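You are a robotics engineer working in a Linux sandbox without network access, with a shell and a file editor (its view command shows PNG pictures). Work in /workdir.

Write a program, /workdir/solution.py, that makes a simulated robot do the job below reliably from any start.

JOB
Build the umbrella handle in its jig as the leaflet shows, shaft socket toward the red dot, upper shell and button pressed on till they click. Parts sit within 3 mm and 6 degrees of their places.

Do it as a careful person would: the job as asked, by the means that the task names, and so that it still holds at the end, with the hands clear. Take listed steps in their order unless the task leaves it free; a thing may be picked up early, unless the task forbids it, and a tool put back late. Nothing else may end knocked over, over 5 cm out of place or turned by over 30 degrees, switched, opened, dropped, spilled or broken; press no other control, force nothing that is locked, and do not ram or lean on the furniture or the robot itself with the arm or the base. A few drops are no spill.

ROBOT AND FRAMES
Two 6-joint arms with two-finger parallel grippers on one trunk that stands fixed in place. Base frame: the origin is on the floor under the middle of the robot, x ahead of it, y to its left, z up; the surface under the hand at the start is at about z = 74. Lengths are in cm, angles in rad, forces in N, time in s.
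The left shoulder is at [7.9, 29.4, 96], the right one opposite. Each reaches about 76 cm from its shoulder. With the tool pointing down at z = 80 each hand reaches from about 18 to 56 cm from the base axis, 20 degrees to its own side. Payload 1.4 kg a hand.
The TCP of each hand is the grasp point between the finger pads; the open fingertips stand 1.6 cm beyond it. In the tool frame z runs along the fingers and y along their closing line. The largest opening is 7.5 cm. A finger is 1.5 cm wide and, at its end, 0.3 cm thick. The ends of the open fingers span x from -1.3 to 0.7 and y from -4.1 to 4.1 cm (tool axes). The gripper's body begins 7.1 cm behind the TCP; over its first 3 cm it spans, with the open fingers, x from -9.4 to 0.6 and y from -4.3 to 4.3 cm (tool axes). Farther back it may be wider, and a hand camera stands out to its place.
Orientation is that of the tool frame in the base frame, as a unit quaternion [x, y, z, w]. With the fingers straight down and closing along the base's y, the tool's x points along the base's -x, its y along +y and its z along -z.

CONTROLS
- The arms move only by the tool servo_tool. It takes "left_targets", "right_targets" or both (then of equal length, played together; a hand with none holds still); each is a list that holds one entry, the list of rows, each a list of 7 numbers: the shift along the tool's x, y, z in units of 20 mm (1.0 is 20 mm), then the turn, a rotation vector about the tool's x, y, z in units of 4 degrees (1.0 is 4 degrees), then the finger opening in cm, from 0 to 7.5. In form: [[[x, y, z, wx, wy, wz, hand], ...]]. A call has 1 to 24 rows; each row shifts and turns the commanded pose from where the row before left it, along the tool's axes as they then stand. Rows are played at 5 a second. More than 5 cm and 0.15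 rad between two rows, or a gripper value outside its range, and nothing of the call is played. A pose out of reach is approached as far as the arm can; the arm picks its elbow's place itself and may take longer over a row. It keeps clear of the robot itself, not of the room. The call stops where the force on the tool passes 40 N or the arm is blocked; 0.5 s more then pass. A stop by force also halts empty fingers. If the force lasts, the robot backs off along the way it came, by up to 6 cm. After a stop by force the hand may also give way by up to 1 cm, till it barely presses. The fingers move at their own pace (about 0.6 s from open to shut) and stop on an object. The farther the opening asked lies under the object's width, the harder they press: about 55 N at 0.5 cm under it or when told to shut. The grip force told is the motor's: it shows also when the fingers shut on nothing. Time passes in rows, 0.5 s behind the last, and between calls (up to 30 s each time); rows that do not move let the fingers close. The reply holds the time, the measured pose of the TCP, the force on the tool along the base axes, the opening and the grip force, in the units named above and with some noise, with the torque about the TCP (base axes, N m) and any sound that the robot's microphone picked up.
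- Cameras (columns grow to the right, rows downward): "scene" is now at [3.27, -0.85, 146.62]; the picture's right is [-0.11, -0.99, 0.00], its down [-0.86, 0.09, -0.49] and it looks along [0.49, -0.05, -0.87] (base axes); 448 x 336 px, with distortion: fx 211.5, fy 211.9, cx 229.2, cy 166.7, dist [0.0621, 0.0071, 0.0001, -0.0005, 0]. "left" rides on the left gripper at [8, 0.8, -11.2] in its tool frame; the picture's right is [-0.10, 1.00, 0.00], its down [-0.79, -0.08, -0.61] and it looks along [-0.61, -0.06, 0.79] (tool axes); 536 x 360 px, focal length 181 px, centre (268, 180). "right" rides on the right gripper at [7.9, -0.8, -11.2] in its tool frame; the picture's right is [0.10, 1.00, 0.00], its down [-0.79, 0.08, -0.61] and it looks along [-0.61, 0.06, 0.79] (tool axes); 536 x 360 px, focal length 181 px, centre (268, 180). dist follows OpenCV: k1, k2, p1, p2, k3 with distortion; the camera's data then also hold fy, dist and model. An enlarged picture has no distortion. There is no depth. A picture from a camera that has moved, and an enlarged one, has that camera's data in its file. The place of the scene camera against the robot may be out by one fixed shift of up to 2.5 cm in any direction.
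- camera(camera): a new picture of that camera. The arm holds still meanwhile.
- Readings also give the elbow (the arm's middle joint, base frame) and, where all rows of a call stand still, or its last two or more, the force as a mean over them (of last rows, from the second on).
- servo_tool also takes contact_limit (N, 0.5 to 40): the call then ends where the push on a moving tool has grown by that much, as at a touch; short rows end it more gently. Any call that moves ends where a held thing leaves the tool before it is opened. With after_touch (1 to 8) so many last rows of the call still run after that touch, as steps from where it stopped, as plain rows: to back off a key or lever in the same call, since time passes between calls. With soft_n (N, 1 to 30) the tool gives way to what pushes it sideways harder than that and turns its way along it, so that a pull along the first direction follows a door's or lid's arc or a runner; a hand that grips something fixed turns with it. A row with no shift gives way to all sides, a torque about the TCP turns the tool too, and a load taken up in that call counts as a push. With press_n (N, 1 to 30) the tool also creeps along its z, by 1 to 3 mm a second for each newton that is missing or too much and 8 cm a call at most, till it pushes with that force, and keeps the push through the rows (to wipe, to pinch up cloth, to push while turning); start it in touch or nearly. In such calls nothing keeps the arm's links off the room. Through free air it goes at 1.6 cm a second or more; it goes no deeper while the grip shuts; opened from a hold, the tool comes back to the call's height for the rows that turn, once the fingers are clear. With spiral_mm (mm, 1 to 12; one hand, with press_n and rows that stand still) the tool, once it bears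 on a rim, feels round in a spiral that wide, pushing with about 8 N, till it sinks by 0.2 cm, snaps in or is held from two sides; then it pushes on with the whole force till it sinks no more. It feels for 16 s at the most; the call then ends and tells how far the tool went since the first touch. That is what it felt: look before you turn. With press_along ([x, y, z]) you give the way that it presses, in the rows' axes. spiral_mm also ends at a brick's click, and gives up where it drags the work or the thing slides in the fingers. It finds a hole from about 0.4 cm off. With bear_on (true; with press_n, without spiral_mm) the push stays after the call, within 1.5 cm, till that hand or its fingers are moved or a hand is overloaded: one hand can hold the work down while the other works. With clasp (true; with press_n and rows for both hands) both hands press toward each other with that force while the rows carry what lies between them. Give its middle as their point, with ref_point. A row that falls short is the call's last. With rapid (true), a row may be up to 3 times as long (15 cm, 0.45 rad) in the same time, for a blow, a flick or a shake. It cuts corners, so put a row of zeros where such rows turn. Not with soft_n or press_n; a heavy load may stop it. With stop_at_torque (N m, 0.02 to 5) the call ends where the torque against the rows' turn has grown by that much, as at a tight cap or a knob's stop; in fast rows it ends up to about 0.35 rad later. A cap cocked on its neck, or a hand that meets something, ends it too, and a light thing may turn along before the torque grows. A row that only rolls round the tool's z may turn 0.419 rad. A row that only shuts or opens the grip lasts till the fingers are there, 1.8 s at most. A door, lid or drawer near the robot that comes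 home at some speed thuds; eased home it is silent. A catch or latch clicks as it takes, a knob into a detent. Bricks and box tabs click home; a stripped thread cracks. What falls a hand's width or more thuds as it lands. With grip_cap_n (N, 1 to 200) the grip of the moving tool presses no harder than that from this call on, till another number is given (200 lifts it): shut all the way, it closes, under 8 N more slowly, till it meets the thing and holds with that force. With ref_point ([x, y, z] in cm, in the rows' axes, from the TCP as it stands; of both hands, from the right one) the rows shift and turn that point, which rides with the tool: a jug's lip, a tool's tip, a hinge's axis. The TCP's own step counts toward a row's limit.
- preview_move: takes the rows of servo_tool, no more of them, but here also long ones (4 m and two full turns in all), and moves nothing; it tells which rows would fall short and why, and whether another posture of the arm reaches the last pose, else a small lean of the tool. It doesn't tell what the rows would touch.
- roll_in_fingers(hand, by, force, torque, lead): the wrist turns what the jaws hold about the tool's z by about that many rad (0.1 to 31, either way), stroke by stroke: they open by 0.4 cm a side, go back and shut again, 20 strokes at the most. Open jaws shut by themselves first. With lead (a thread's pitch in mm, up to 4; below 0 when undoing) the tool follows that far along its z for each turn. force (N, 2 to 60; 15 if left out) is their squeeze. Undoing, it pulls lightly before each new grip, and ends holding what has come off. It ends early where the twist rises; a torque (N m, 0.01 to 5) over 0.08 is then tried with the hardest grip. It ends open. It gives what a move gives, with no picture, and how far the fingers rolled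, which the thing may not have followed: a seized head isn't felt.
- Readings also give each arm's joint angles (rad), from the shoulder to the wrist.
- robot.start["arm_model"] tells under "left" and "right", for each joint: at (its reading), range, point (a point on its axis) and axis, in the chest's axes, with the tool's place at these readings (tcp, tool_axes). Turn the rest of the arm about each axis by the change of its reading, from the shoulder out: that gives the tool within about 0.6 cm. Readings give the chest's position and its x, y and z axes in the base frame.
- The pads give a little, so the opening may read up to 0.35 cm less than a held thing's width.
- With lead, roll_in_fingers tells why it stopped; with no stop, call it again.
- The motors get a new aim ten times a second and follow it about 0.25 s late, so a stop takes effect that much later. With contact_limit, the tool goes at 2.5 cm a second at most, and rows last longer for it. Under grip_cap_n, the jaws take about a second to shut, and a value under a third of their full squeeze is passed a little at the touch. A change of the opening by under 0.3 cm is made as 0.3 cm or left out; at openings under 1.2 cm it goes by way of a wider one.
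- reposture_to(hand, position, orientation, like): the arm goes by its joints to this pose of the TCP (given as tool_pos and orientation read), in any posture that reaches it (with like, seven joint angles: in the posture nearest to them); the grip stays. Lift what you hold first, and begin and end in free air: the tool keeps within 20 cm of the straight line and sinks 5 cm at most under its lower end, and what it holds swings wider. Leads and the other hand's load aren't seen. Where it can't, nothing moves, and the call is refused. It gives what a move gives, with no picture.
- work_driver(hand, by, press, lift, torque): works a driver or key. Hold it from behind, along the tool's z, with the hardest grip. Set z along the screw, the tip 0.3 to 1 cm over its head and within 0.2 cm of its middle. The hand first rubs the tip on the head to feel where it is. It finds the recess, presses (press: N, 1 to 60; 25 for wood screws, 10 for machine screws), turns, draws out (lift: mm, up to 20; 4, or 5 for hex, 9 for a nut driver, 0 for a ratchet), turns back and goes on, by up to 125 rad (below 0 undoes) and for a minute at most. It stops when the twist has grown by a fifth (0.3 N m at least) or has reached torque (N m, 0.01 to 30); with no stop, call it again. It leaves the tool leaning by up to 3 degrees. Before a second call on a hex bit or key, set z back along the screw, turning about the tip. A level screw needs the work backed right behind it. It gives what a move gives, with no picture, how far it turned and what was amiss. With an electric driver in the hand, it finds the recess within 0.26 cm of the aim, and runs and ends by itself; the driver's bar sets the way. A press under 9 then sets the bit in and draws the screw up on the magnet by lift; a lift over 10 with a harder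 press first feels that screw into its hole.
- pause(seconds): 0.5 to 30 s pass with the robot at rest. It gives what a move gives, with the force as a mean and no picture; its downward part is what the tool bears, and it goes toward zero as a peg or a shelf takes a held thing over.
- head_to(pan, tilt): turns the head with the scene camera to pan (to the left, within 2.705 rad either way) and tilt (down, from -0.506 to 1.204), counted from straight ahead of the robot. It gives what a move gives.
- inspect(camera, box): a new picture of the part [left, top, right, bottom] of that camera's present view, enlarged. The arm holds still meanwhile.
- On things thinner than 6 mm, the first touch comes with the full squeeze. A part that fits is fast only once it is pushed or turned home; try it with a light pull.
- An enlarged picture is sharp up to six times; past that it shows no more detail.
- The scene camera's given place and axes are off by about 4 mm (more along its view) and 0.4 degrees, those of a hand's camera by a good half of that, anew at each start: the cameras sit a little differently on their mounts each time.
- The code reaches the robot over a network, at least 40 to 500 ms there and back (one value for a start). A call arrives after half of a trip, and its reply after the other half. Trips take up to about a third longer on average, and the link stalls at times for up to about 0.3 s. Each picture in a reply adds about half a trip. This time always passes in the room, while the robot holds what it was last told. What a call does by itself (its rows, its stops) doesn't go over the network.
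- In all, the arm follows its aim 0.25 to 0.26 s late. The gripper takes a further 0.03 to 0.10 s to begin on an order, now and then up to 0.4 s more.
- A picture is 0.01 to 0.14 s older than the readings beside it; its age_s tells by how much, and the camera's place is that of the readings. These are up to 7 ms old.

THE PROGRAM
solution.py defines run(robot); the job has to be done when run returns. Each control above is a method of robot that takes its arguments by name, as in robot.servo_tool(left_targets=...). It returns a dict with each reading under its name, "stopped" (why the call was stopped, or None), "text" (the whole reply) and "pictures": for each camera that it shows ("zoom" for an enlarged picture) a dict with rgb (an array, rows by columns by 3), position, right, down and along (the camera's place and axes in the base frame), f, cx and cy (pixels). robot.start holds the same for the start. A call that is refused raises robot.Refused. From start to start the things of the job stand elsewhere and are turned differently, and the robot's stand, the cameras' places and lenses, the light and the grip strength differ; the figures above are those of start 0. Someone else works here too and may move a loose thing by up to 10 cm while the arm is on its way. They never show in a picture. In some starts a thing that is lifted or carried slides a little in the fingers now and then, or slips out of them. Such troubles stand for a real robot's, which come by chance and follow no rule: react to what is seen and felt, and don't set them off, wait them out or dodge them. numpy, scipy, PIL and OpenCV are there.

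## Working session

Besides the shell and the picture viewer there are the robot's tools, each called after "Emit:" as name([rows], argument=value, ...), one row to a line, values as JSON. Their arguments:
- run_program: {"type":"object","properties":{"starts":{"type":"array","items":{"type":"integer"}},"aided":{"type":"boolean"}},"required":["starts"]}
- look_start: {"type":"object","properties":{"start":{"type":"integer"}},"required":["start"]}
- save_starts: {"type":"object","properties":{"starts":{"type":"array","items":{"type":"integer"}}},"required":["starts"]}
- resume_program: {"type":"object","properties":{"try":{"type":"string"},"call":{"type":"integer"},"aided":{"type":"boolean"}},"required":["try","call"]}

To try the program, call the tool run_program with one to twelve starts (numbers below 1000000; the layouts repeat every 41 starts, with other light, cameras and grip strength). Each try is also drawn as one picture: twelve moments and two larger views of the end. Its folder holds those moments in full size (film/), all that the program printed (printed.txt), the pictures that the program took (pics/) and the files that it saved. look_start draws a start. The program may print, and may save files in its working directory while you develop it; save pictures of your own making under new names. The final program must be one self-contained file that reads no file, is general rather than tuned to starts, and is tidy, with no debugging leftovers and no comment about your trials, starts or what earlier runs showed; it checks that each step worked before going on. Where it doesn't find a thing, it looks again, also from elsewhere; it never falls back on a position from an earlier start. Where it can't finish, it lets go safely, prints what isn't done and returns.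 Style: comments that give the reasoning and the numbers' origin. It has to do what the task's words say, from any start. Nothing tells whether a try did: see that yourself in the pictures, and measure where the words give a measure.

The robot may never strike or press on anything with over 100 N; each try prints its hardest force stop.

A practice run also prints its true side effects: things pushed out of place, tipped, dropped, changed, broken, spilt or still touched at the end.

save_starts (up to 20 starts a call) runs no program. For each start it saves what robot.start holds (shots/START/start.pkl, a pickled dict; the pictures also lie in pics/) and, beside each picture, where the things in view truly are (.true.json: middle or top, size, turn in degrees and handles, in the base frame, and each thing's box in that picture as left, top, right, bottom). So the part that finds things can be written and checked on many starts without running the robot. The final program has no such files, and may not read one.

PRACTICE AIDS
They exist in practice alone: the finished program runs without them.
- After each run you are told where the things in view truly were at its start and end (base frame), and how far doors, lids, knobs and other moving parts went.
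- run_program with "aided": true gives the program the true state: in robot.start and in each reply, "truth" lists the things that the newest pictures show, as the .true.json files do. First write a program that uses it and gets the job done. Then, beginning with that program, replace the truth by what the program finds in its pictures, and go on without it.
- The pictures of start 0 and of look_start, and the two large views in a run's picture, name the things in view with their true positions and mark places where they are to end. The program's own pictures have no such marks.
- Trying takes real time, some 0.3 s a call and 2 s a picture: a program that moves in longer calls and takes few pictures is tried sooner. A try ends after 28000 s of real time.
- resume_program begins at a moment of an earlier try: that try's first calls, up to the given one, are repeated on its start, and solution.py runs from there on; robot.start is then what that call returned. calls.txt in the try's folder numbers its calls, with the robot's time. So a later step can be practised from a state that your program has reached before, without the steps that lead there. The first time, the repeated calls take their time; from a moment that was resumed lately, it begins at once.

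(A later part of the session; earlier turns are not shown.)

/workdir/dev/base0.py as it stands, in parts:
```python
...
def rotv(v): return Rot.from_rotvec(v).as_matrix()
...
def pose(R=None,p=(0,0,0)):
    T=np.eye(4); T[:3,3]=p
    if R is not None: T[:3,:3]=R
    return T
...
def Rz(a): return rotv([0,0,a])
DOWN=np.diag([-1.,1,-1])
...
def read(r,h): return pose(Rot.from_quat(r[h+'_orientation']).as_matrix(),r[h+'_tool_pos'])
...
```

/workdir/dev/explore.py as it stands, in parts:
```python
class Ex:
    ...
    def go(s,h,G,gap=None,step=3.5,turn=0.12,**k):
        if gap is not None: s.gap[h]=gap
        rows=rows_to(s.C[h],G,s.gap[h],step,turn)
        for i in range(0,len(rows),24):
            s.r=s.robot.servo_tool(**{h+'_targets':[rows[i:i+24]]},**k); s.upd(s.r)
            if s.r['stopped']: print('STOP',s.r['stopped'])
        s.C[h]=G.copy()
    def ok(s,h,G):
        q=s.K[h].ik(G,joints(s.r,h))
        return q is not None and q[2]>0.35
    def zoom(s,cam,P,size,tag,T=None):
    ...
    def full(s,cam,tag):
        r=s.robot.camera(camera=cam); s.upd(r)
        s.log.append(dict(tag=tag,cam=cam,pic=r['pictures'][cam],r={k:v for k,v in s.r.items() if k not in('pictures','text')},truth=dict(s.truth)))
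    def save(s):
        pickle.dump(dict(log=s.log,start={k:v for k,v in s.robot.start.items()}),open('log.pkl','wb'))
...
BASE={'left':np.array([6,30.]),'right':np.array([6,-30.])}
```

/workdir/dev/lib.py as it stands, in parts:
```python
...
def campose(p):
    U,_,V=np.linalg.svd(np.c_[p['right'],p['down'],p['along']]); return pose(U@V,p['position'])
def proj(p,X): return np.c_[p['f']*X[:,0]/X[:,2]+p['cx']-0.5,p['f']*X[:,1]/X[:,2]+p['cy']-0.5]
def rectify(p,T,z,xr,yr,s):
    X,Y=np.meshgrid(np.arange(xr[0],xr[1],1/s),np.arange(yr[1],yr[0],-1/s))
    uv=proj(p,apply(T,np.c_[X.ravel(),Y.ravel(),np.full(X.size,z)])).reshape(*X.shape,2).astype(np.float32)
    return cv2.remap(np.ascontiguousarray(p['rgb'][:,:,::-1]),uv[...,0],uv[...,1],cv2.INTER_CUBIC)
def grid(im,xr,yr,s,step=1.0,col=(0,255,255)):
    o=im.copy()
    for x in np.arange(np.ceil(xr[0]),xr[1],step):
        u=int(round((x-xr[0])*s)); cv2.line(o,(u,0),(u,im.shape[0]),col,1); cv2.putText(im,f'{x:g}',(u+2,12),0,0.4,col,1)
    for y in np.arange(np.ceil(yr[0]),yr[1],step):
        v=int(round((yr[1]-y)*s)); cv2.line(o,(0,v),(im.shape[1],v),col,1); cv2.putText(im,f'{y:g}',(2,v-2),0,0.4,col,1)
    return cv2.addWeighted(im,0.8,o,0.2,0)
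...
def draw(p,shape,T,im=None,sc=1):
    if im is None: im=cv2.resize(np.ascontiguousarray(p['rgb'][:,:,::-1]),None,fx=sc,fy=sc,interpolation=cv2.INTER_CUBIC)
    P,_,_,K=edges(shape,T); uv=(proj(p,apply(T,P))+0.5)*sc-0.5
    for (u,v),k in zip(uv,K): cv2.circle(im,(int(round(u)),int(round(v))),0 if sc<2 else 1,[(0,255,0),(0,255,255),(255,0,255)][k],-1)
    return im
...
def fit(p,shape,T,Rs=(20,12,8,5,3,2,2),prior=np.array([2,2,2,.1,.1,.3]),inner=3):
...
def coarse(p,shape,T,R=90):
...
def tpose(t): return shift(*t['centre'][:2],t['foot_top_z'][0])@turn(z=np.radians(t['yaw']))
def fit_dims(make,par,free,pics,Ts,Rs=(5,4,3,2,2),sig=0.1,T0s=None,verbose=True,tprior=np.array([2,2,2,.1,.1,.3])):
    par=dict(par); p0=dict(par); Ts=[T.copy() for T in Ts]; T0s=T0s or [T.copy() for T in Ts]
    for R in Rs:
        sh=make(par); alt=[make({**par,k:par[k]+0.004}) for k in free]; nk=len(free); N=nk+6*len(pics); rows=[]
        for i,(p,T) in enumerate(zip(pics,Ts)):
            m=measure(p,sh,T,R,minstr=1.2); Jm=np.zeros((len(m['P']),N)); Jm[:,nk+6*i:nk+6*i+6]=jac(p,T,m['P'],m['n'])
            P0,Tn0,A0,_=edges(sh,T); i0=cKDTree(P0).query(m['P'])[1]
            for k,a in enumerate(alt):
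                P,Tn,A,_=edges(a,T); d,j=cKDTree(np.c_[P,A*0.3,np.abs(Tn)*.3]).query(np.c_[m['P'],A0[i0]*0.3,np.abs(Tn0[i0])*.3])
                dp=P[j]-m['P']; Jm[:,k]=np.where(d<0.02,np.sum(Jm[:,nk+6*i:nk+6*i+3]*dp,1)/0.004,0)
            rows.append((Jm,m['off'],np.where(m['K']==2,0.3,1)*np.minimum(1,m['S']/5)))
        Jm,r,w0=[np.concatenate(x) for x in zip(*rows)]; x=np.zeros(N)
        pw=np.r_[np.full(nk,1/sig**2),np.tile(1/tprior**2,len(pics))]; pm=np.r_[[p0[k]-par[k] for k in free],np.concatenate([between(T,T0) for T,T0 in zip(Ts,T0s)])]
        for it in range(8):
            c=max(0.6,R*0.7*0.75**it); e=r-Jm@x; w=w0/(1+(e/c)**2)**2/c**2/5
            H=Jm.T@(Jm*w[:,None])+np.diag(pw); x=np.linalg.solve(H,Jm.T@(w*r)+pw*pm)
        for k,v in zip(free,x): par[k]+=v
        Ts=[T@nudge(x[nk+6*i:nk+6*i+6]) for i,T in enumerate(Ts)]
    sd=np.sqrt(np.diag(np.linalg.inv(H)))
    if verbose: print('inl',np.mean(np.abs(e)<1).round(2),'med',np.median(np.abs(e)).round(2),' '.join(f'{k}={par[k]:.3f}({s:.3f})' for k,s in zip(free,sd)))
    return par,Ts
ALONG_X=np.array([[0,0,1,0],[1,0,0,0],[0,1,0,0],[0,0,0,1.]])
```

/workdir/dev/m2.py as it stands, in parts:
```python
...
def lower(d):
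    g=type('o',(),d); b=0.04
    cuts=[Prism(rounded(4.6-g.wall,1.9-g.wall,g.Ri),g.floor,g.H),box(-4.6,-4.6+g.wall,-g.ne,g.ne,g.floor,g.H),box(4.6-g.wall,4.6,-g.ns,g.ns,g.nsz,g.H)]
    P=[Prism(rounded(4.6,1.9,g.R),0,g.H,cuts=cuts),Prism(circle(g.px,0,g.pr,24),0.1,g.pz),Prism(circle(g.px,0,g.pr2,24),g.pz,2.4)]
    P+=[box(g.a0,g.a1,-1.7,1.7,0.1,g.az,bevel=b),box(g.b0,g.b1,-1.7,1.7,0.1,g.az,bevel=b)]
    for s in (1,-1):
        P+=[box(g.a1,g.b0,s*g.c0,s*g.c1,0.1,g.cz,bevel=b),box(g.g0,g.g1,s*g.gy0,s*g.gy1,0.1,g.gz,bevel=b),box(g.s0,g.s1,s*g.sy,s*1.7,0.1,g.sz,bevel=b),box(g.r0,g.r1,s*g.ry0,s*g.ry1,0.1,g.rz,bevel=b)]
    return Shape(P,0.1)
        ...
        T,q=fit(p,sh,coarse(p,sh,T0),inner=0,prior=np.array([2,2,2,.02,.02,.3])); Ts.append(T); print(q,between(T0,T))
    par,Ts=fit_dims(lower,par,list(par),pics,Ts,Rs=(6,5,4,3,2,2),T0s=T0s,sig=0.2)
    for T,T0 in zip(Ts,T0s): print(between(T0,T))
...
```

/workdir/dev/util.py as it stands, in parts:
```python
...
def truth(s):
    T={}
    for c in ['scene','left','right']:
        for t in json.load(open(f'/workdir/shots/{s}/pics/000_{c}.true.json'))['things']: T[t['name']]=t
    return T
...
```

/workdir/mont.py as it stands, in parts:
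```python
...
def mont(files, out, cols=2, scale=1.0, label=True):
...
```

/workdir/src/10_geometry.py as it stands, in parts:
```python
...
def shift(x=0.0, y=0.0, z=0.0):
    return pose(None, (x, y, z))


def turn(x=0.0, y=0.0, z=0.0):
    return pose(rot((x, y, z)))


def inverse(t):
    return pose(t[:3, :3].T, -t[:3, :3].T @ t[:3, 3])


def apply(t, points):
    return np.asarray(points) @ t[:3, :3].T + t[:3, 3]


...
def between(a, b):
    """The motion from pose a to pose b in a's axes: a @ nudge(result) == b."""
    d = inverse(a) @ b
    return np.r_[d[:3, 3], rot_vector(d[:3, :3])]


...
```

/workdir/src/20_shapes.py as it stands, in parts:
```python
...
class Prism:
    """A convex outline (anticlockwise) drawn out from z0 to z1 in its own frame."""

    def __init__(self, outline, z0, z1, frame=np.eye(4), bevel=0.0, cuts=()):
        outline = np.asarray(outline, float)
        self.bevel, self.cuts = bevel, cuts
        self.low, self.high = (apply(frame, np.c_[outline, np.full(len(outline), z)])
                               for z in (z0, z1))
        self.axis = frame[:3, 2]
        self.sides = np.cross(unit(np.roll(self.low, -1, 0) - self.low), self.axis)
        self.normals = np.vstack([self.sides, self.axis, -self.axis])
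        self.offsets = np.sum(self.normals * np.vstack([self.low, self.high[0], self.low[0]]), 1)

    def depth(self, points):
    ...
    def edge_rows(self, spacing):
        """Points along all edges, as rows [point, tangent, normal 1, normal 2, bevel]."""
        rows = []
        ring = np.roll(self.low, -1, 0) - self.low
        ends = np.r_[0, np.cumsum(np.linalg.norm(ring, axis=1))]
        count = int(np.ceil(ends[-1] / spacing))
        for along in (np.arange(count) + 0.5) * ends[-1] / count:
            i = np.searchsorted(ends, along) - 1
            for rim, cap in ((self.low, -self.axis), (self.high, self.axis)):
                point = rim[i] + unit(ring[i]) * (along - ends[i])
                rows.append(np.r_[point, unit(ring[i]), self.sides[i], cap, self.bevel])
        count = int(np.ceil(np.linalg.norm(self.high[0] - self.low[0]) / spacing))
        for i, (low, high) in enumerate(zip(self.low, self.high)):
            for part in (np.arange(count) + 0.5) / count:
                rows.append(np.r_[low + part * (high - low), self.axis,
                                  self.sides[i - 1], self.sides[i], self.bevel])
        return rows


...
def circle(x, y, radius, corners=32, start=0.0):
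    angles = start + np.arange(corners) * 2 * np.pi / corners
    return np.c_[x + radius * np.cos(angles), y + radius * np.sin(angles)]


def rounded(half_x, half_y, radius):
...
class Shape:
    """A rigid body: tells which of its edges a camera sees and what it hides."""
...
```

View /workdir/tmp/a.png

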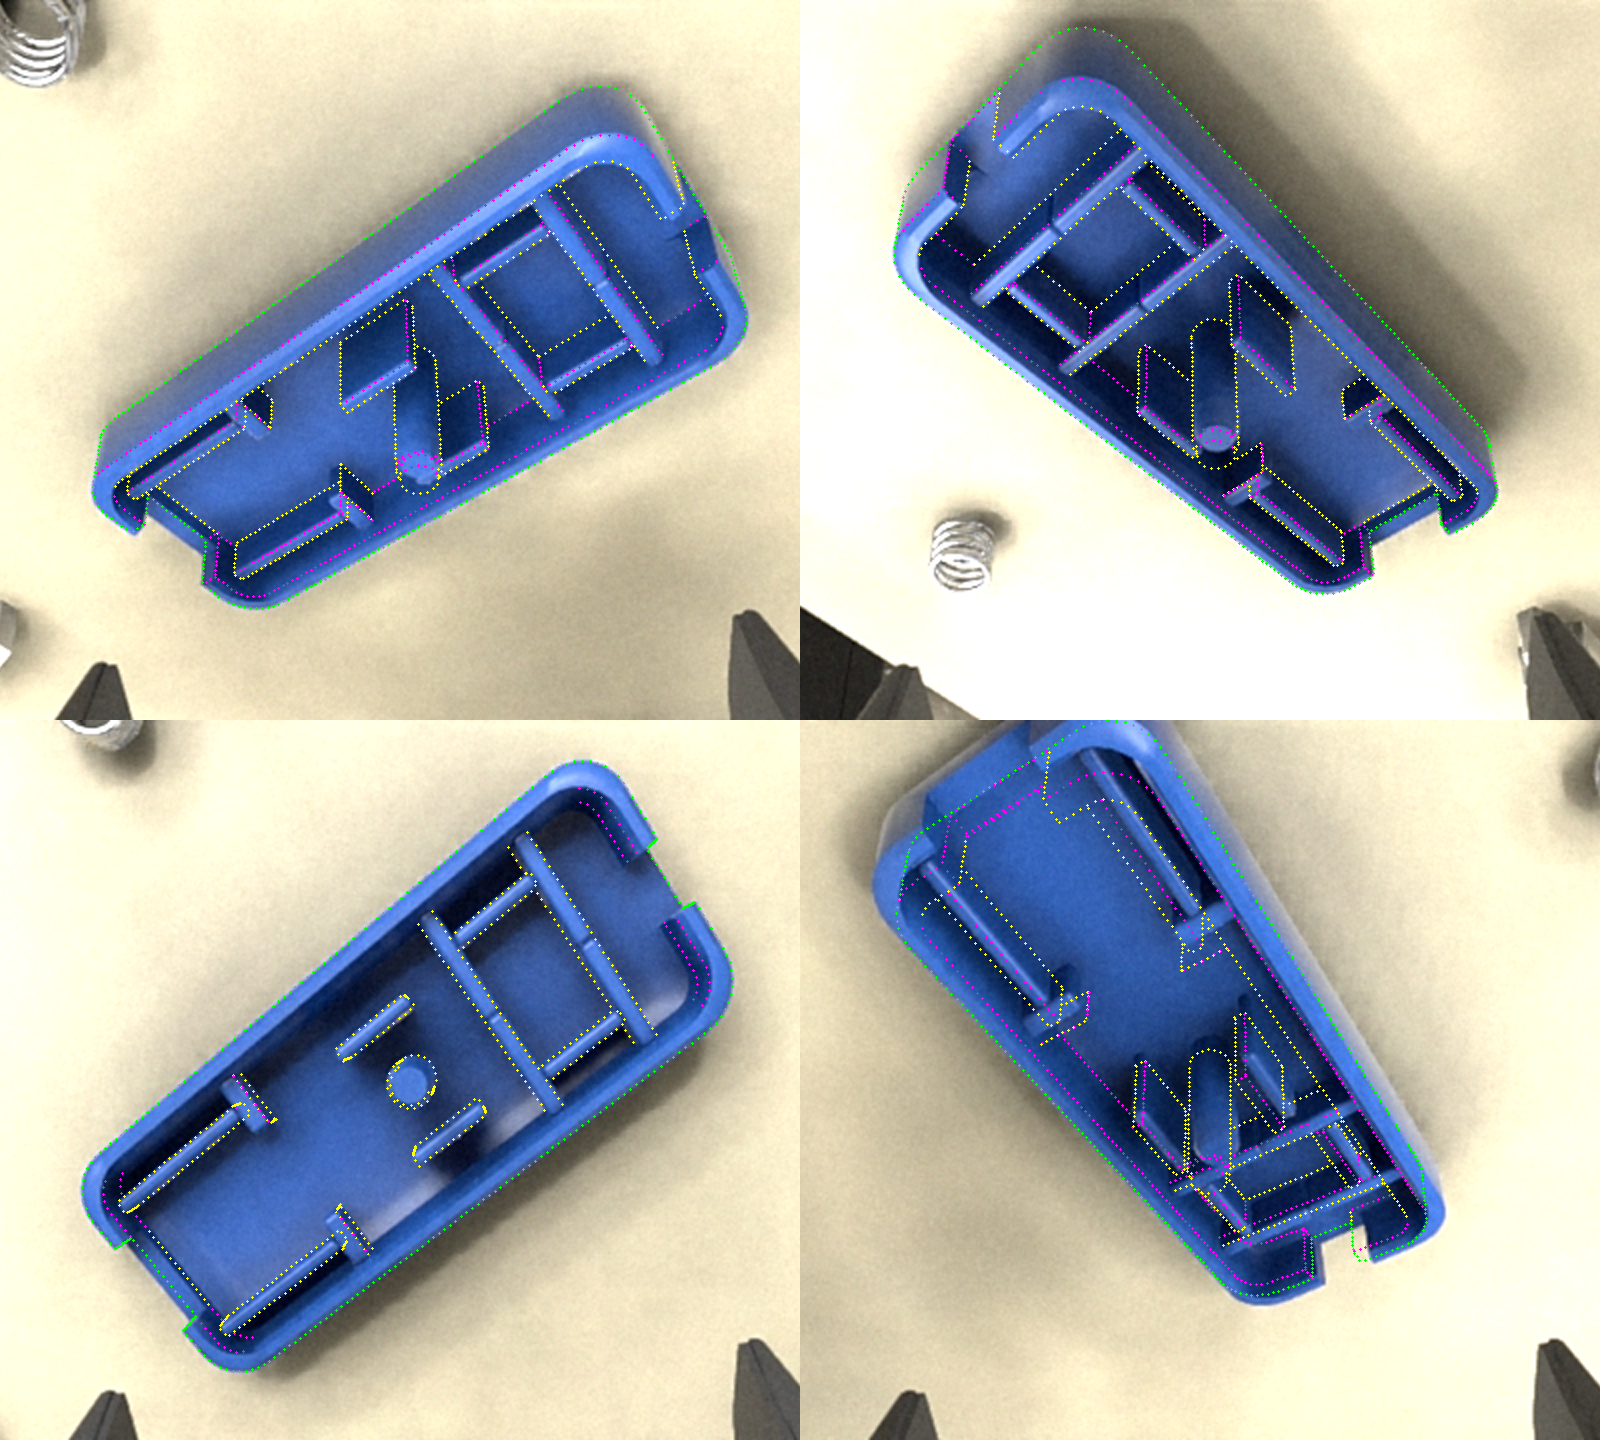

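```bash
cd /workdir/dev && python - <<'E'
import re
s=open('/workdir/src/20_shapes.py').read()
s=s.replace('''    """A convex outline (anticlockwise) drawn out from z0 to z1 in its own frame."""
''','''    """A convex outline (anticlockwise) drawn out from z0 to z1 in its own frame.

    bevel is the radius of its edges: one for all, or (bottom, top, upright).
    """
''')
s=s.replace("self.bevel, self.cuts = bevel, cuts","self.bevel, self.cuts = np.broadcast_to(bevel, 3), cuts")
s=s.replace("for rim, cap in ((self.low, -self.axis), (self.high, self.axis)):","for rim, cap, bevel in zip((self.low, self.high), (-self.axis, self.axis), self.bevel):")
s=s.replace("self.sides[i], cap, self.bevel])","self.sides[i], cap, bevel])")
s=s.replace("self.sides[i - 1], self.sides[i], self.bevel])","self.sides[i - 1], self.sides[i], self.bevel[2]])")
open('/workdir/src/20_shapes.py','w').write(s)
s=open('lib.py').read()
s=s.replace("cKDTree(np.c_[P,A*0.3,np.abs(Tn)*.3]).query(np.c_[m['P'],A0[i0]*0.3,np.abs(Tn0[i0])*.3])","cKDTree(np.c_[P,A*0.3,np.abs(Tn)*.3]).query(np.c_[m['P'],A0[i0]*0.3,np.abs(Tn0[i0])*.3])")
open('lib.py','w').write(s)
s=open('m2.py').read()
s=s.replace("0,g.H,cuts=cuts)","0,g.H,cuts=cuts,bevel=(g.bb,0,0))").replace("g.pz,2.4)","g.pz,g.top)")
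s=re.sub(r"par=dict\(wall.*\n","par=dict(bb=0.25,top=2.4,wall=0.25,Ri=0.5,R=0.75,floor=0.25,H=1.2,ne=0.46,ns=0.76,nsz=0.5,px=-0.3,pr=0.3,pr2=0.25,pz=2.3,a0=-3.35,a1=-3.1,b0=-1.79,b1=-1.56,az=0.9,c0=0.97,c1=1.15,cz=0.95,g0=-0.9,g1=0.3,gy0=0.77,gy1=0.95,gz=1.55,s0=1.68,s1=1.92,sy=0.77,sz=0.9,r0=1.92,r1=4.2,ry0=1.06,ry1=1.25,rz=0.95)\n",s)
s=s.replace("par,Ts=fit_dims(lower,par,list(par),pics,Ts,Rs=(6,5,4,3,2,2),T0s=T0s,sig=0.2)","""par,Ts=fit_dims(lower,par,['bb','H','R'],pics,Ts,Rs=(6,5,4,3),T0s=T0s,sig=0.2)
    par,Ts=fit_dims(lower,par,list(par),pics,Ts,Rs=(4,3,3,2,2),T0s=T0s,sig=0.1)""")
open('m2.py','w').write(s)
E
time python m2.py
```

```text
(np.float64(0.9480968858131488), np.float64(0.14658010328091403)) [ 0.151  0.332  0.08   0.023 -0.008 -0.007]
(np.float64(0.9222614840989399), np.float64(0.1274488622764985)) [ 0.262  0.473  0.452  0.019 -0.011 -0.005]
(np.float64(0.9190140845070423), np.float64(0.19734907677512198)) [ 0.515 -0.044  0.189  0.014 -0.013 -0.005]
(np.float64(0.6643598615916955), np.float64(0.49497950558371173)) [ 0.885 -0.228 -0.049 -0.008 -0.071  0.012]
(np.float64(0.9963235294117647), np.float64(0.13238101474026187)) [ 0.067  0.144 -0.027  0.009 -0.003 -0.009]
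(np.float64(0.7886792452830189), np.float64(0.33684638804960443)) [-0.251  0.113 -0.002  0.015  0.037  0.006]
(np.float64(0.7222222222222222), np.float64(0.3532697928409741)) [-0.409  0.356 -0.527 -0.009  0.014 -0.005]
inl 0.64 med 0.56 bb=0.155(0.012) H=1.143(0.005) R=0.714(0.010)
inl 0.74 med 0.36 bb=0.155(0.038) top=2.359(0.039) wall=0.223(0.003) Ri=0.623(0.023) R=0.706(0.010) floor=0.183(0.033) H=1.166(0.029) ne=0.456(0.006) ns=0.755(0.006) nsz=0.547(0.030) px=-0.296(0.006) pr=0.308(0.003) pr2=0.238(0.010) pz=2.288(0.034) a0=-3.354(0.005) a1=-3.104(0.008) b0=-1.816(0.006) b1=-1.575(0.005) az=0.937(0.030) c0=0.959(0.006) c1=1.160(0.005) cz=0.931(0.031) g0=-0.872(0.006) g1=0.288(0.009) gy0=0.764(0.005) gy1=0.953(0.005) gz=1.540(0.030) s0=1.663(0.007) s1=1.949(0.013) sy=0.797(0.007) sz=0.944(0.031) r0=1.920(0.100) r1=4.197(0.010) ry0=1.055(0.004) ry1=1.258(0.004) rz=0.950(0.030)
[ 0.153  0.34   0.085  0.017 -0.009 -0.007]
[ 0.276  0.484  0.479  0.006 -0.009 -0.005]
[ 0.526 -0.056  0.213  0.026 -0.012 -0.005]
[ 0.829 -0.11   0.273  0.026 -0.012 -0.011]
[ 0.064  0.152 -0.028  0.018 -0.006 -0.009]
[-0.229  0.063  0.182  0.017 -0.004 -0.008]
[-0.543  0.426 -0.641  0.009  0.046  0.001]
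real	0m26.795s
user	0m27.651s
sys	0m0.368s
```

```bash
cd /workdir/dev && cat > m3.py <<'E'
from lib import *
L=pickle.load(open('/workdir/runs/005_start0/log.pkl','rb'))['log']
def O(d): return type('o',(),d)
def catch(d):
    g=O(d); return Shape([box(-1.3,g.x1,-.7,.7,0,1.0,bevel=g.b,cuts=[Prism(circle(g.hx,0,g.hr,24),0,1.0)]),Prism([(g.x1-0.1,-g.w0),(1.3,-g.w1),(1.3,g.w1),(g.x1-0.1,g.w0)],g.z0,g.z1,bevel=g.b)],0.06)
def socket(d):
    g=O(d); return Shape([box(-1.7,g.a1,-1,1,0,2,bevel=g.b),box(g.b0,g.b1,-1,1,0,2,bevel=g.b),Prism(circle(0,1,g.r),-1.6,1.7,ALONG_X,cuts=[Prism(circle(0,1,g.ri),0.7,1.7,ALONG_X)])],0.08)
def eye(d):
    g=O(d); return Shape([box(g.x0,1.6,-g.w,g.w,0,1.0,bevel=g.b),box(-0.2,g.x0+.1,-g.n,g.n,0,g.nz,bevel=g.b),Prism(circle(g.cx,0,g.r),0,g.rz,cuts=[Prism(circle(g.cx,0,g.ri),0,g.rz)])],0.08)
def block(d):
    g=O(d); return Shape([box(-.6,.6,-.9,.9,0,g.h,bevel=g.b)],0.06)
def button(d):
    g=O(d); return Shape([Prism(circle(0,0,0.9),0,g.h,bevel=(g.b0,g.b1,0))],0.06)
def upper(d):
    g=O(d); cuts=[Prism(rounded(4.38,1.68,.5),0,g.H-.2),box(-4.6,-4.38,-g.ne,g.ne,0,g.nez),box(4.38,4.6,-g.ns,g.ns,0,g.nsz)][::2]
    return Shape([Prism(rounded(4.6,1.9,g.R),0,g.H,cuts=cuts,bevel=(0,g.b,0)),Prism(circle(g.cx,0,g.r),g.H-.1,g.top,cuts=[Prism(circle(g.cx,0,g.ri),g.H-.1,g.top)])],0.12)
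def spring(d):
    g=O(d); return Shape([Prism(circle(0,0,g.r),0,g.h,bevel=0.04,cuts=[Prism(circle(0,0,g.ri),0,g.h)])],0.05)
jobs={'white catch':(catch,dict(x1=0.2,b=0.04,hx=-0.55,hr=0.36,w0=0.53,w1=0.2,z0=0.0,z1=0.95)),
'cream shaft socket':(socket,dict(a1=-1.35,b0=0.05,b1=0.4,b=0.04,r=0.7,ri=0.5)),
'black strap eye':(eye,dict(x0=0.8,w=0.9,b=0.04,n=0.4,nz=0.8,cx=-0.75,r=0.85,rz=0.8,ri=0.43)),
'yellow lock block':(block,dict(h=1.7,b=0.04)),'red button':(button,dict(h=1.2,b0=0.05,b1=0.1)),
'blue upper shell':(upper,dict(H=1.6,ne=.46,nez=.1,ns=.76,nsz=.8,R=.7,b=.15,cx=-.3,r=1.25,ri=.96,top=2.0)),
'steel spring':(spring,dict(r=.55,ri=.45,h=.9))}
if __name__=='__main__':
  ims=[]
  for name,(mk,par) in jobs.items():
    if sys.argv[1:] and not any(a in name for a in sys.argv[1:]): continue
    ids=[i for i,l in enumerate(L) if l['tag']==name]; pics=[L[i]['pic'] for i in ids]; Ts=[]; T0s=[]; sh=mk(par); print(name)
    for i in ids:
        p=L[i]['pic']; T0=inverse(campose(p))@tpose(L[i]['truth'][name]); T0s.append(T0)
        T,q=fit(p,sh,coarse(p,sh,T0,120),inner=0,prior=np.array([2,2,2,.02,.02,.3])); Ts.append(T); print('  ',i,np.round(q,2),between(T0,T))
    par,Ts=fit_dims(mk,par,list(par),pics,Ts,Rs=(8,6,4,3,2,2),T0s=T0s,sig=0.1,tprior=np.array([2,2,2,.03,.03,.3]))
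    sh=mk(par)
    for k in (1,2 if len(ids)>2 else 0):
        p=dict(pics[k]); im=draw(p,sh,Ts[k],sc=2); c=(proj(p,apply(Ts[k],[[0,0,.7]]))[0]*2).astype(int)
        im=np.pad(im,((220,220),(220,220),(0,0)))[c[1]:c[1]+440,c[0]:c[0]+440]
        if 'upper' in name: im=cv2.resize(draw(p,sh,Ts[k],sc=2)[:,176:896],(440,440),interpolation=cv2.INTER_AREA)
        ims.append(im)
  mont(ims,'/workdir/tmp/a.png',4)
E
time python m3.py
```

```text
white catch
   14 [0.72 0.22] [-0.515 -0.299  0.077 -0.018  0.022 -0.014]
   15 [0.77 0.19] [-0.629 -0.351  0.376 -0.022  0.032 -0.019]
   16 [0.82 0.29] [-0.811  0.282  0.231  0.003  0.03  -0.023]
   17 [0.67 0.34] [-0.94   0.225  0.324  0.005  0.04  -0.02 ]
   18 [0.7  0.24] [-0.369 -0.163  0.018 -0.011  0.016 -0.012]
   19 [0.63 0.34] [ 0.09  -0.153 -0.026  0.001  0.003 -0.015]
   20 [0.68 0.18] [-0.175  0.111  0.275 -0.006  0.001 -0.017]
inl 0.92 med 0.22 x1=0.296(0.005) b=0.042(0.010) hx=-0.504(0.004) hr=0.346(0.003) w0=0.534(0.006) w1=0.197(0.003) z0=-0.007(0.009) z1=1.000(0.009)
cream shaft socket
   39 [0.78 0.3 ] [-0.327  0.879  0.256  0.04   0.023 -0.012]
   40 [0.77 0.29] [ 0.072  0.765  0.337  0.049  0.024 -0.014]
   41 [0.76 0.33] [-0.595  0.86   0.346  0.041  0.027 -0.002]
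   42 [0.38 0.5 ] [-1.148  0.789 -1.234  0.029  0.022 -0.006]
inl 0.79 med 0.29 a1=-1.306(0.005) b0=0.067(0.004) b1=0.468(0.004) b=0.050(0.008) r=0.713(0.002) ri=0.537(0.012)
black strap eye
   32 [0.49 0.35] [ 0.136 -1.451 -0.496 -0.057 -0.006  0.01 ]
   33 [0.4  0.57] [ 0.244 -1.171  0.489 -0.06  -0.006  0.045]
   34 [0.53 0.33] [ 0.142 -0.845  0.292 -0.034 -0.016 -0.024]
   35 [0.44 0.44] [-0.24  -0.579  0.028 -0.029  0.011 -0.014]
   36 [0.21 0.85] [-1.279 -1.278 -0.559 -0.078  0.053 -0.007]
   37 [0.41 0.59] [-0.124 -1.324 -0.437 -0.06   0.011  0.066]
   38 [0.54 0.33] [-0.126 -1.149 -0.408 -0.031  0.022 -0.011]
inl 0.76 med 0.35 x0=0.802(0.008) w=0.907(0.006) b=0.079(0.014) n=0.409(0.006) nz=0.960(0.011) cx=-0.696(0.010) r=0.906(0.004) rz=0.942(0.009) ri=0.457(0.005)
yellow lock block
   30 [0.99 0.18] [-1.529 -0.402  0.008 -0.012  0.063 -0.003]
   31 [0.95 0.09] [-1.147 -0.601 -0.478 -0.012  0.057 -0.012]
inl 0.88 med 0.14 h=1.690(0.025) b=0.115(0.028)
red button
   21 [0.85 0.32] [ 0.861  0.306 -0.287  0.027 -0.037 -0.118]
   22 [0.7  0.41] [ 0.945  0.653  0.062  0.025 -0.031  0.012]
inl 0.94 med 0.15 h=1.104(0.047) b0=0.101(0.068) b1=0.115(0.028)
blue upper shell
   23 [0.73 0.38] [ 0.841 -0.749 -0.772 -0.05  -0.036  0.001]
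   24 [0.86 0.14] [ 0.821 -1.045 -0.092  0.002 -0.025 -0.001]
   25 [0.87 0.13] [-0.175 -0.427 -0.681 -0.03  -0.023 -0.012]
   26 [0.9  0.11] [-0.185 -0.541 -0.675 -0.033 -0.033 -0.009]
   27 [0.89 0.31] [ 0.832 -0.324 -1.139 -0.012 -0.03  -0.011]
   28 [0.66 0.16] [ 1.468 -0.223 -0.354 -0.033 -0.071 -0.01 ]
   29 [0.86 0.07] [ 1.039 -0.291 -0.338 -0.041 -0.025 -0.015]
inl 0.89 med 0.18 H=1.515(0.011) ne=0.460(0.100) nez=0.100(0.100) ns=0.760(0.100) nsz=0.800(0.100) R=0.656(0.013) b=0.321(0.025) cx=-0.298(0.008) r=1.220(0.004) ri=0.943(0.005) top=1.954(0.013)
steel spring
   0 [0.68 0.55] [-0.551 -0.675 -1.127 -0.023  0.013  0.046]
   1 [0.68 0.58] [-1.049 -1.74  -1.299 -0.029  0.018  0.032]
   2 [0.68 0.59] [-1.495  0.318 -0.869 -0.01   0.032 -0.003]Traceback (most recent call last):
  File "/workdir/dev/m3.py", line 33, in <module>
    par,Ts=fit_dims(mk,par,list(par),pics,Ts,Rs=(8,6,4,3,2,2),T0s=T0s,sig=0.1,tprior=np.array([2,2,2,.03,.03,.3]))
           ~~~~~~~~^^^^^^^^^^^^^^^^^^^^^^^^^^^^^^^^^^^^^^^^^^^^^^^^^^^^^^^^^^^^^^^^^^^^^^^^^^^^^^^^^^^^^^^^^^^^^^^
  File "/workdir/dev/lib.py", line 76, in fit_dims
    m=measure(p,sh,T,R,minstr=1.2); Jm=np.zeros((len(m['P']),N)); Jm[:,nk+6*i:nk+6*i+6]=jac(p,T,m['P'],m['n'])
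  File "/workdir/dev/lib.py", line 38, in measure
    prof=prof+cv2.remap(p['_f'],g[...,0],g[...,1],cv2.INTER_LINEAR,borderMode=cv2.BORDER_REPLICATE)/3
              ~~~~~~~~~^^^^^^^^^^^^^^^^^^^^^^^^^^^^^^^^^^^^^^^^^^^^^^^^^^^^^^^^^^^^^^^^^^^^^^^^^^^^
cv2.error: OpenCV(4.12.0) /io/opencv/modules/imgproc/src/imgwarp.cpp:1703: error: (-215:Assertion failed) !_map1.empty() in function 'remap'


real	0m21.684s
user	0m22.613s
sys	0m1.590s
```

View /workdir/tmp/a.png

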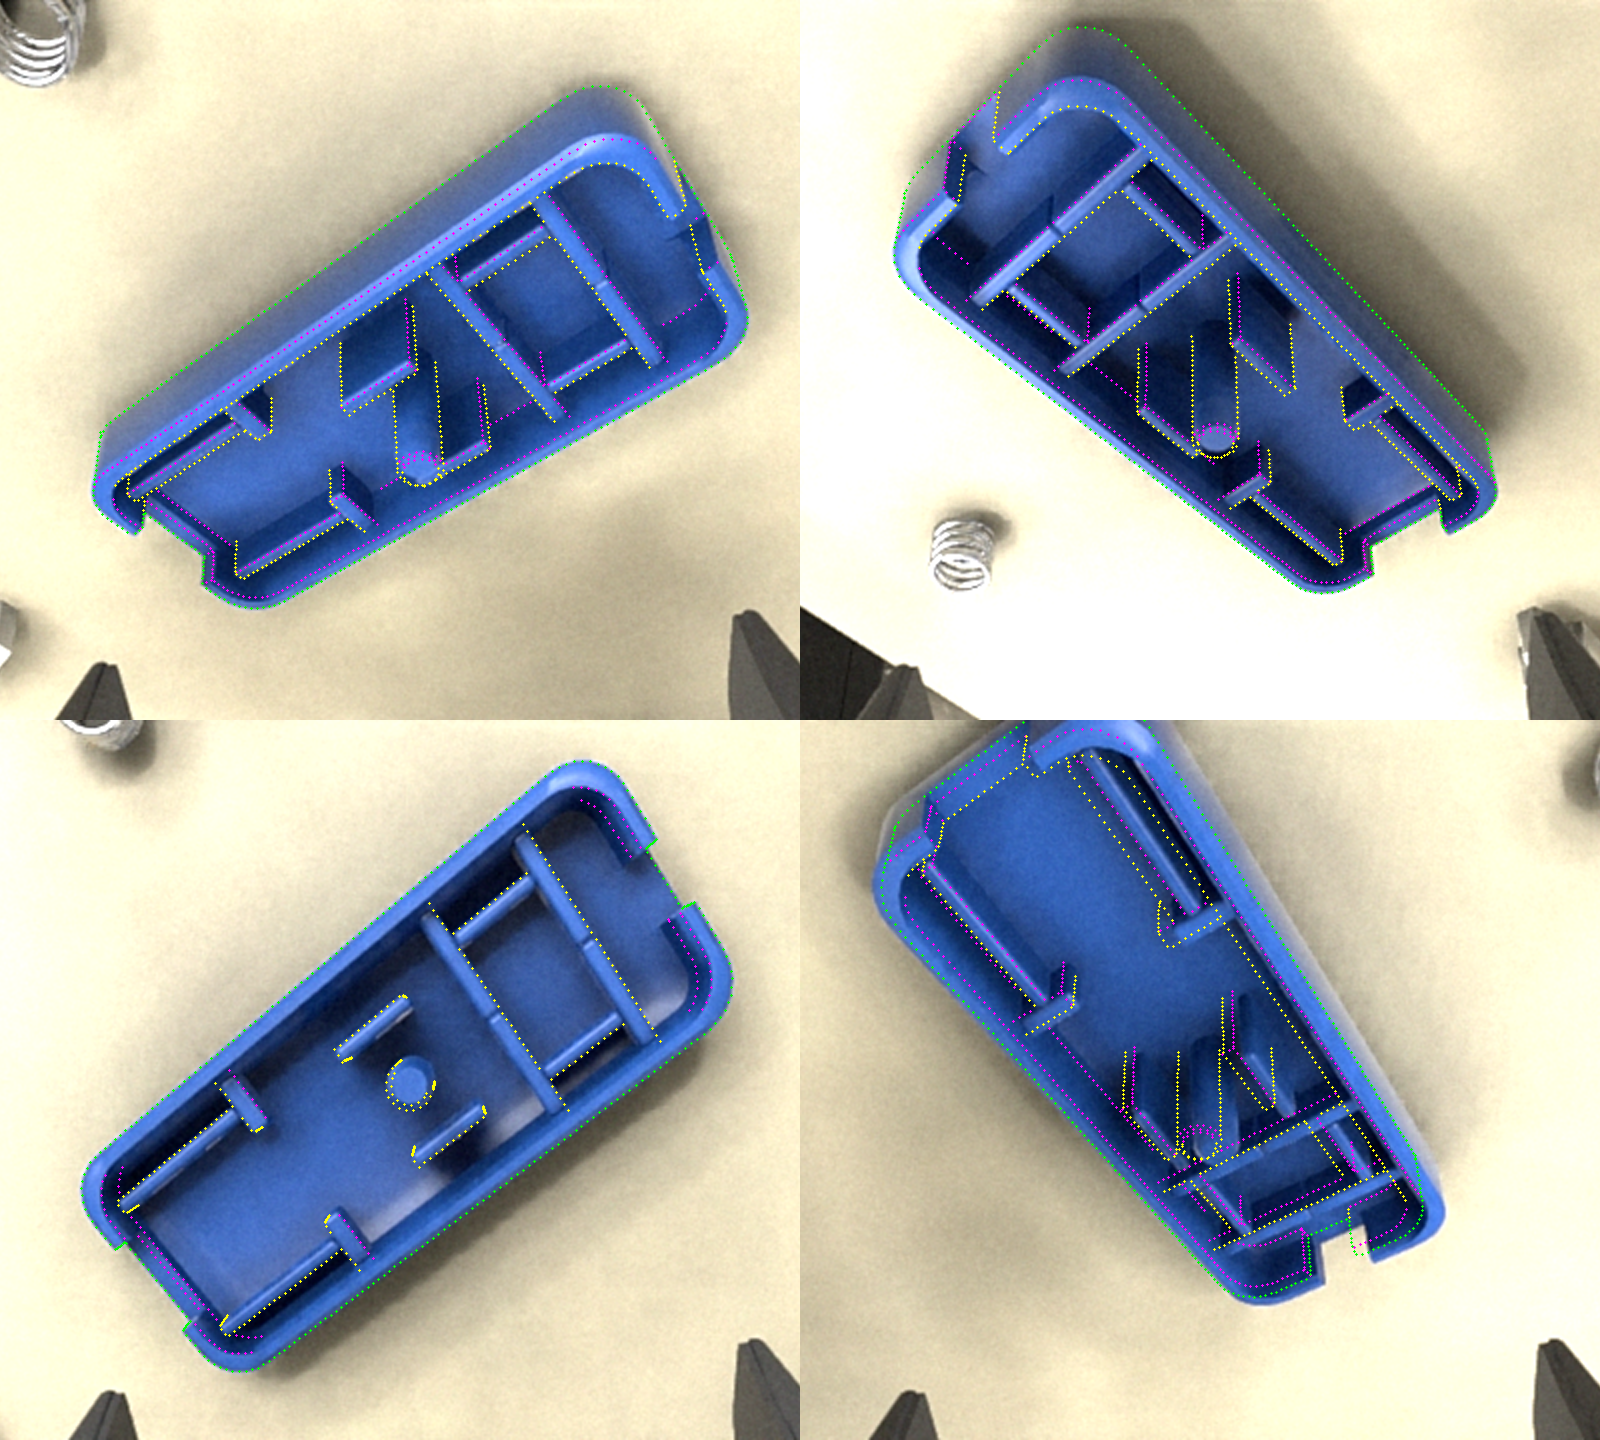

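```bash
cd /workdir/dev && cat > m4.py <<'E'
from lib import *
def loadpic(path):
    p=json.load(open(path+'.json')); p['rgb']=cv2.imread(path+'.png')[:,:,::-1].copy(); return p
p=loadpic('/workdir/runs/003_start0/pics/006_zoom')
T=inverse(campose(p))@shift(53,6,74)@turn(z=-np.pi/2)
im=grid(rectify(p,T,1.0,(-12,12),(-6,6),45),(-12,12),(-6,6),45)
L=pickle.load(open('/workdir/runs/005_start0/log.pkl','rb'))['log']
sp=[cv2.resize(L[i]['pic']['rgb'][150:290,c:c+120,::-1],None,fx=3,fy=3,interpolation=cv2.INTER_CUBIC) for i,c in ((0,210),(1,205),(2,255))]
cv2.imwrite('/workdir/tmp/a.png',np.vstack([im,np.hstack(sp)]))
E
python m4.py
```

```text
(no output)
```

View /workdir/tmp/a.png

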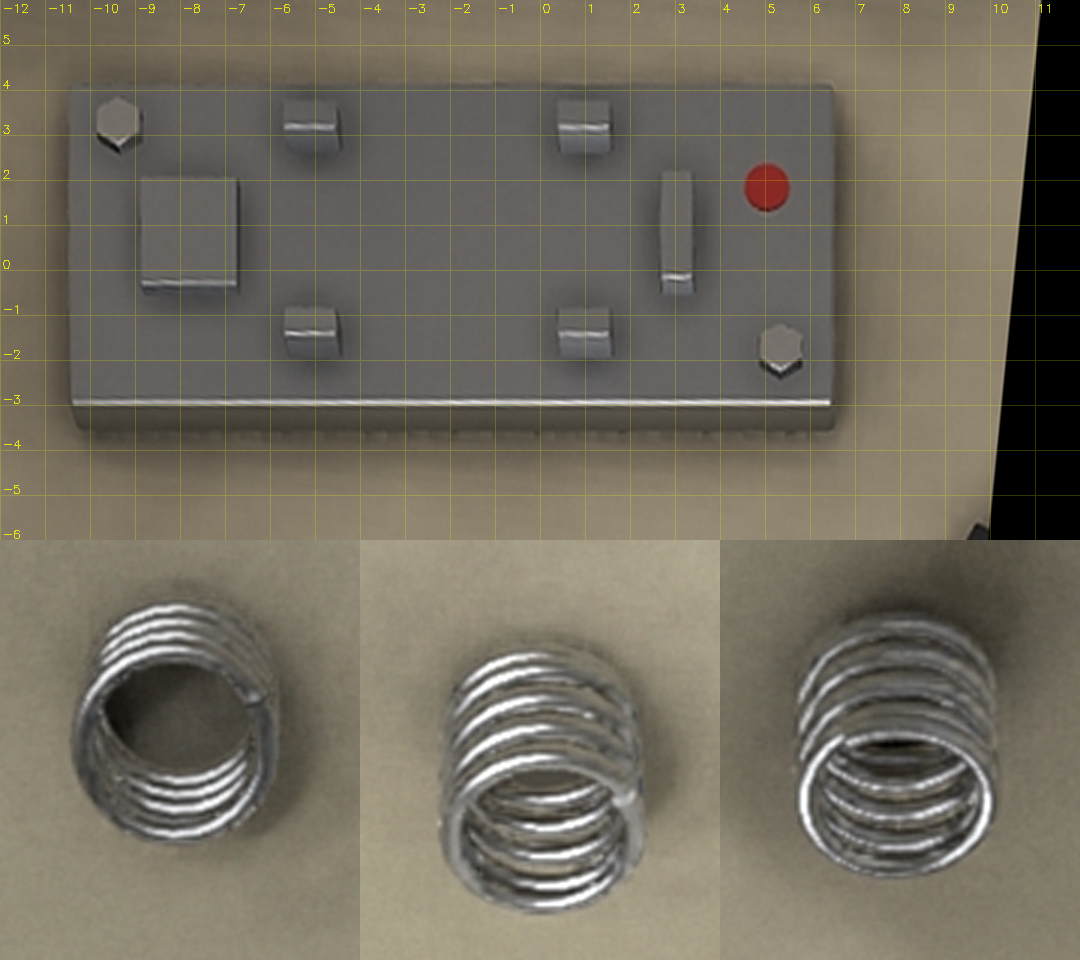

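```bash
cd /workdir && cat dev/base0.py dev/explore.py > solution.py; cat >> solution.py <<'E'
def run(robot):
    E=Ex(robot); rng=np.random.default_rng(1)
    def tour(h,name,P,size,n,back=7.5):
        k=0
        while k<n:
            if name in E.truth: P=np.array(E.truth[name]['centre'])
            P=np.array(P,float); d=P[:2]-BASE[h]; az=np.arctan2(d[1],d[0])
            R=Rz(az)@rotv([rng.uniform(-.15,.15),-rng.uniform(-0.2,0.55),0])@Rz(rng.uniform(-1.8,1.8))@DOWN
            G=pose(R,P-R@np.array([rng.uniform(-1,3),rng.uniform(-2,2),back+rng.uniform(-2,2)]))
            if not(E.ok(h,G) and (G@E.cam[h])[2,3]>84 and G[2,3]>80): continue
            if (G@[-9.4,0,-7,1])[0]>62: continue
            E.go(h,G); E.zoom(h,P,size,name); k+=1
            if k%5==0:
                v=rng.normal(size=3); v*=1.5/np.linalg.norm(v); v[2]=abs(v[2]); v[0]=-abs(v[0])
                E.go(h,pose(None,v)@G@pose(rotv(rng.normal(size=3)*0.04))); E.go(h,G); E.zoom(h,P,size,name)
    tour('left','jig',[53.5,8,75],230,15)
    tour('left','blue lower shell',None,150,10)
    for g in (7.5,4,1.5,0):
        E.go('left',pose(DOWN,[36,8,84]),gap=g); E.go('left',pose(DOWN,[36,8,84])); E.zoom('left',[36,8,84],200 if g>3 else 100,'fingers')
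    E.full('left','fingers')
    E.go('left',pose(DOWN,[33,32,92]),gap=7.5)
    E.go('right',pose(DOWN,[35,-20,90]))
    tour('right','blue upper shell',None,150,10)
    for g in (7.5,2):
        E.go('right',pose(DOWN,[36,-6,84]),gap=g); E.go('right',pose(DOWN,[36,-6,84])); E.zoom('right',[36,-6,84],200 if g>3 else 100,'fingers')
    E.go('right',pose(DOWN,[30,-40,95]),gap=7.5)
    E.go('left',pose(DOWN,[33,15,100]),gap=3)
    for roll in (0,1.57,-1.57):
        G=pose(Rz(-0.8)@rotv([0,-1.2,0])@Rz(roll)@DOWN,[38,0,108])
        print(E.ok('left',G))
        E.go('left',G); E.zoom('scene',G[:3,3]-G[:3,2]*3,90,'side')
    E.zoom('scene',G[:3,3]-G[:3,2]*12,200,'side')
    E.save()
E
```

```text
(no output)
```

Emit:
run_program(starts=[0,41], aided=true)

```text
start 0: the program ran to its end; ended at 145 s after 123 calls; force stops 0; side effects: none; picture: runs/006_start0/film.png
truly, at the start (base frame, cm): blue lower shell middle [39.1, 14.7, 75.2], turned -83.0 degrees; cream shaft socket middle [57.9, -17.4, 75.0], turned -81.0 degrees; steel spring middle [32.9, 13.7, 74.4], turned 82.0 degrees; white catch middle [40.3, 4.7, 74.5], turned 95.0 degrees; yellow lock block middle [41.3, -6.4, 74.8], turned -122.0 degrees; black strap eye middle [48.1, -6.3, 74.5], turned 150.0 degrees; blue upper shell middle [38.1, -15.7, 75.0], turned 112.0 degrees; red button middle [31.6, 1.4, 74.6], turned -105.0 degrees; small brown carton left bottom flap middle [39.0, -51.5, 74.9], turned to 0.0 degrees (shut 90.0, open 0.0); blue parts box middle [38.0, -31.0, 76.0], turned -86.0 degrees; small brown carton front bottom flap middle [38.6, -55.0, 74.2], turned to 0.0 degrees (shut 90.0, open 0.0); small brown carton left wall middle [48.0, -51.5, 74.9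], turned to 2.0 degrees (shut 90.0, open 0.0); yellow parts box middle [48.0, -31.0, 76.0], turned -93.0 degrees; small brown carton back bottom flap middle [38.6, -72.0, 75.2], turned to 0.0 degrees (shut 90.0, open 0.0); small brown carton left top flap middle [57.0, -51.5, 74.9], turned to 0.0 degrees (shut 90.0, open 0.0); small brown carton front top flap middle [57.4, -55.0, 74.2], turned to 0.0 degrees (shut 90.0, open 0.0)
truly, at the end (base frame, cm): blue lower shell middle [46.6, 20.2, 75.2], turned -86.0 degrees; cream shaft socket middle [57.9, -17.4, 75.0], turned -81.0 degrees; steel spring middle [32.9, 13.7, 74.4], turned 82.0 degrees; white catch middle [40.3, 4.7, 74.5], turned 95.0 degrees; yellow lock block middle [41.3, -6.4, 74.8], turned -122.0 degrees; black strap eye middle [48.1, -6.3, 74.5], turned 150.0 degrees; blue upper shell middle [38.1, -15.7, 75.0], turned 112.0 degrees; red button middle [31.6, 1.4, 74.6], turned -105.0 degrees; blue parts box middle [38.0, -31.0, 76.0], turned -86.0 degrees; small brown carton left bottom flap middle [39.0, -51.5, 74.9], turned to 0.0 degrees (shut 90.0, open 0.0); small brown carton front bottom flap middle [38.6, -55.0, 74.2], turned to 0.0 degrees (shut 90.0, open 0.0); yellow parts box middle [48.0, -31.0, 76.0], turned -93.0 degrees; small brown carton left wall middle [48.0, -51.5, 74.9], turned to 2.0 degrees (shut 90.0, open 0.0); green parts box middle [58.0, -31.0, 76.0], turned -88.0 degrees; small brown carton left top flap middle [57.0, -51.5, 74.9], turned to 0.0 degrees (shut 90.0, open 0.0); small brown carton front top flap middle [57.4, -55.0, 74.2], turned to 0.0 degrees (shut 90.0, open 0.0)
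truly, parts that move: small brown carton left bottom flap turns from 90 (shut) to 0 (open) degrees: 0 at the start, 0 to 0 on the way, 0 at the end; small brown carton front bottom flap turns from 90 (shut) to 0 (open) degrees: 0 at the start, 0 to 0 on the way, 0 at the end; small brown carton left wall turns from 90 (shut) to 0 (open) degrees: 2 at the start, 2 to 2 on the way, 2 at the end; small brown carton back bottom flap turns from 90 (shut) to 0 (open) degrees: 0 at the start, 0 to 0 on the way, 0 at the end; small brown carton left top flap turns from 90 (shut) to 0 (open) degrees: 0 at the start, 0 to 0 on the way, 0 at the end; small brown carton front top flap turns from 90 (shut) to 0 (open) degrees: 0 at the start, 0 to 0 on the way, 0 at the end
True
True
True

start 41: the program ran to its end; ended at 141 s after 123 calls; force stops 0; side effects: none; picture: runs/006_start41/film.png
truly, at the start (base frame, cm): blue lower shell middle [39.1, 14.7, 75.2], turned -83.0 degrees; cream shaft socket middle [57.9, -17.4, 75.0], turned -81.0 degrees; steel spring middle [32.9, 13.7, 74.4], turned 82.0 degrees; white catch middle [40.3, 4.7, 74.5], turned 95.0 degrees; yellow lock block middle [41.3, -6.4, 74.8], turned -122.0 degrees; black strap eye middle [48.1, -6.3, 74.5], turned 150.0 degrees; blue upper shell middle [38.1, -15.7, 75.0], turned 112.0 degrees; red button middle [31.6, 1.4, 74.6], turned -105.0 degrees; blue parts box middle [38.0, -31.0, 76.0], turned -86.0 degrees; yellow parts box middle [48.0, -31.0, 76.0], turned -93.0 degrees; green parts box middle [58.0, -31.0, 76.0], turned -88.0 degrees; leaflet middle [70.9, 6.2, 87.3], turned -89.0 degrees
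truly, at the end (base frame, cm): blue lower shell middle [39.1, 14.7, 75.2], turned -83.0 degrees; cream shaft socket middle [57.9, -17.4, 75.0], turned -81.0 degrees; steel spring middle [32.9, 13.7, 74.4], turned 82.0 degrees; white catch middle [40.3, 4.7, 74.5], turned 95.0 degrees; yellow lock block middle [41.3, -6.4, 74.8], turned -122.0 degrees; black strap eye middle [48.1, -6.3, 74.5], turned 150.0 degrees; blue upper shell middle [38.1, -15.7, 75.0], turned 112.0 degrees; red button middle [31.6, 1.4, 74.6], turned -105.0 degrees; blue parts box middle [38.0, -31.0, 76.0], turned -86.0 degrees; small brown carton left bottom flap middle [39.0, -51.5, 74.9], turned to 0.0 degrees (shut 90.0, open 0.0); small brown carton front bottom flap middle [38.6, -55.0, 74.2], turned to 0.0 degrees (shut 90.0, open 0.0); yellow parts box middle [48.0, -31.0, 76.0], turned -93.0 degrees; small brown carton left wall middle [48.0, -51.5, 74.9], turned to 2.0 degrees (shut 90.0, open 0.0); green parts box middle [58.0, -31.0, 76.0], turned -88.0 degrees; small brown carton left top flap middle [57.0, -51.5, 74.9], turned to 0.0 degrees (shut 90.0, open 0.0); small brown carton front top flap middle [57.4, -55.0, 74.2], turned to 0.0 degrees (shut 90.0, open 0.0)
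truly, parts that move: small brown carton left bottom flap turns from 90 (shut) to 0 (open) degrees: 0 at the start, 0 to 0 on the way, 0 at the end; small brown carton left wall turns from 90 (shut) to 0 (open) degrees: 2 at the start, 2 to 2 on the way, 2 at the end; small brown carton front bottom flap turns from 90 (shut) to 0 (open) degrees: 0 at the start, 0 to 0 on the way, 0 at the end; small brown carton left top flap turns from 90 (shut) to 0 (open) degrees: 0 at the start, 0 to 0 on the way, 0 at the end; small brown carton front top flap turns from 90 (shut) to 0 (open) degrees: 0 at the start, 0 to 0 on the way, 0 at the end
True
True
True
```

```bash
cd /workdir/dev && python - <<'E'
from lib import *
L=pickle.load(open('/workdir/runs/006_start0/log.pkl','rb'))['log']
ims=[]
for i,l in enumerate(L):
    if l['tag'] in('fingers','side'):
        im=np.clip(255*(l['pic']['rgb'][:,:,::-1]/255)**0.6,0,255).astype(np.uint8); cv2.putText(im,str(i),(3,14),0,0.5,(0,255,255),1); ims.append(im); print(i,l['r']['left_finger_gap'],l['r']['right_finger_gap'])
mont([ims[i] for i in (0,1,2,3,6,7,8,9,10)],'/workdir/tmp/a.png',3)
E
```

```text
30 7.5 7.5
31 4.0 7.5
32 1.5 7.5
33 0.0 7.5
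34 0.0 7.5
47 7.5 7.5
48 7.5 2.02
49 3.0 7.46
50 3.0 7.46
51 3.0 7.46
52 3.0 7.46
```

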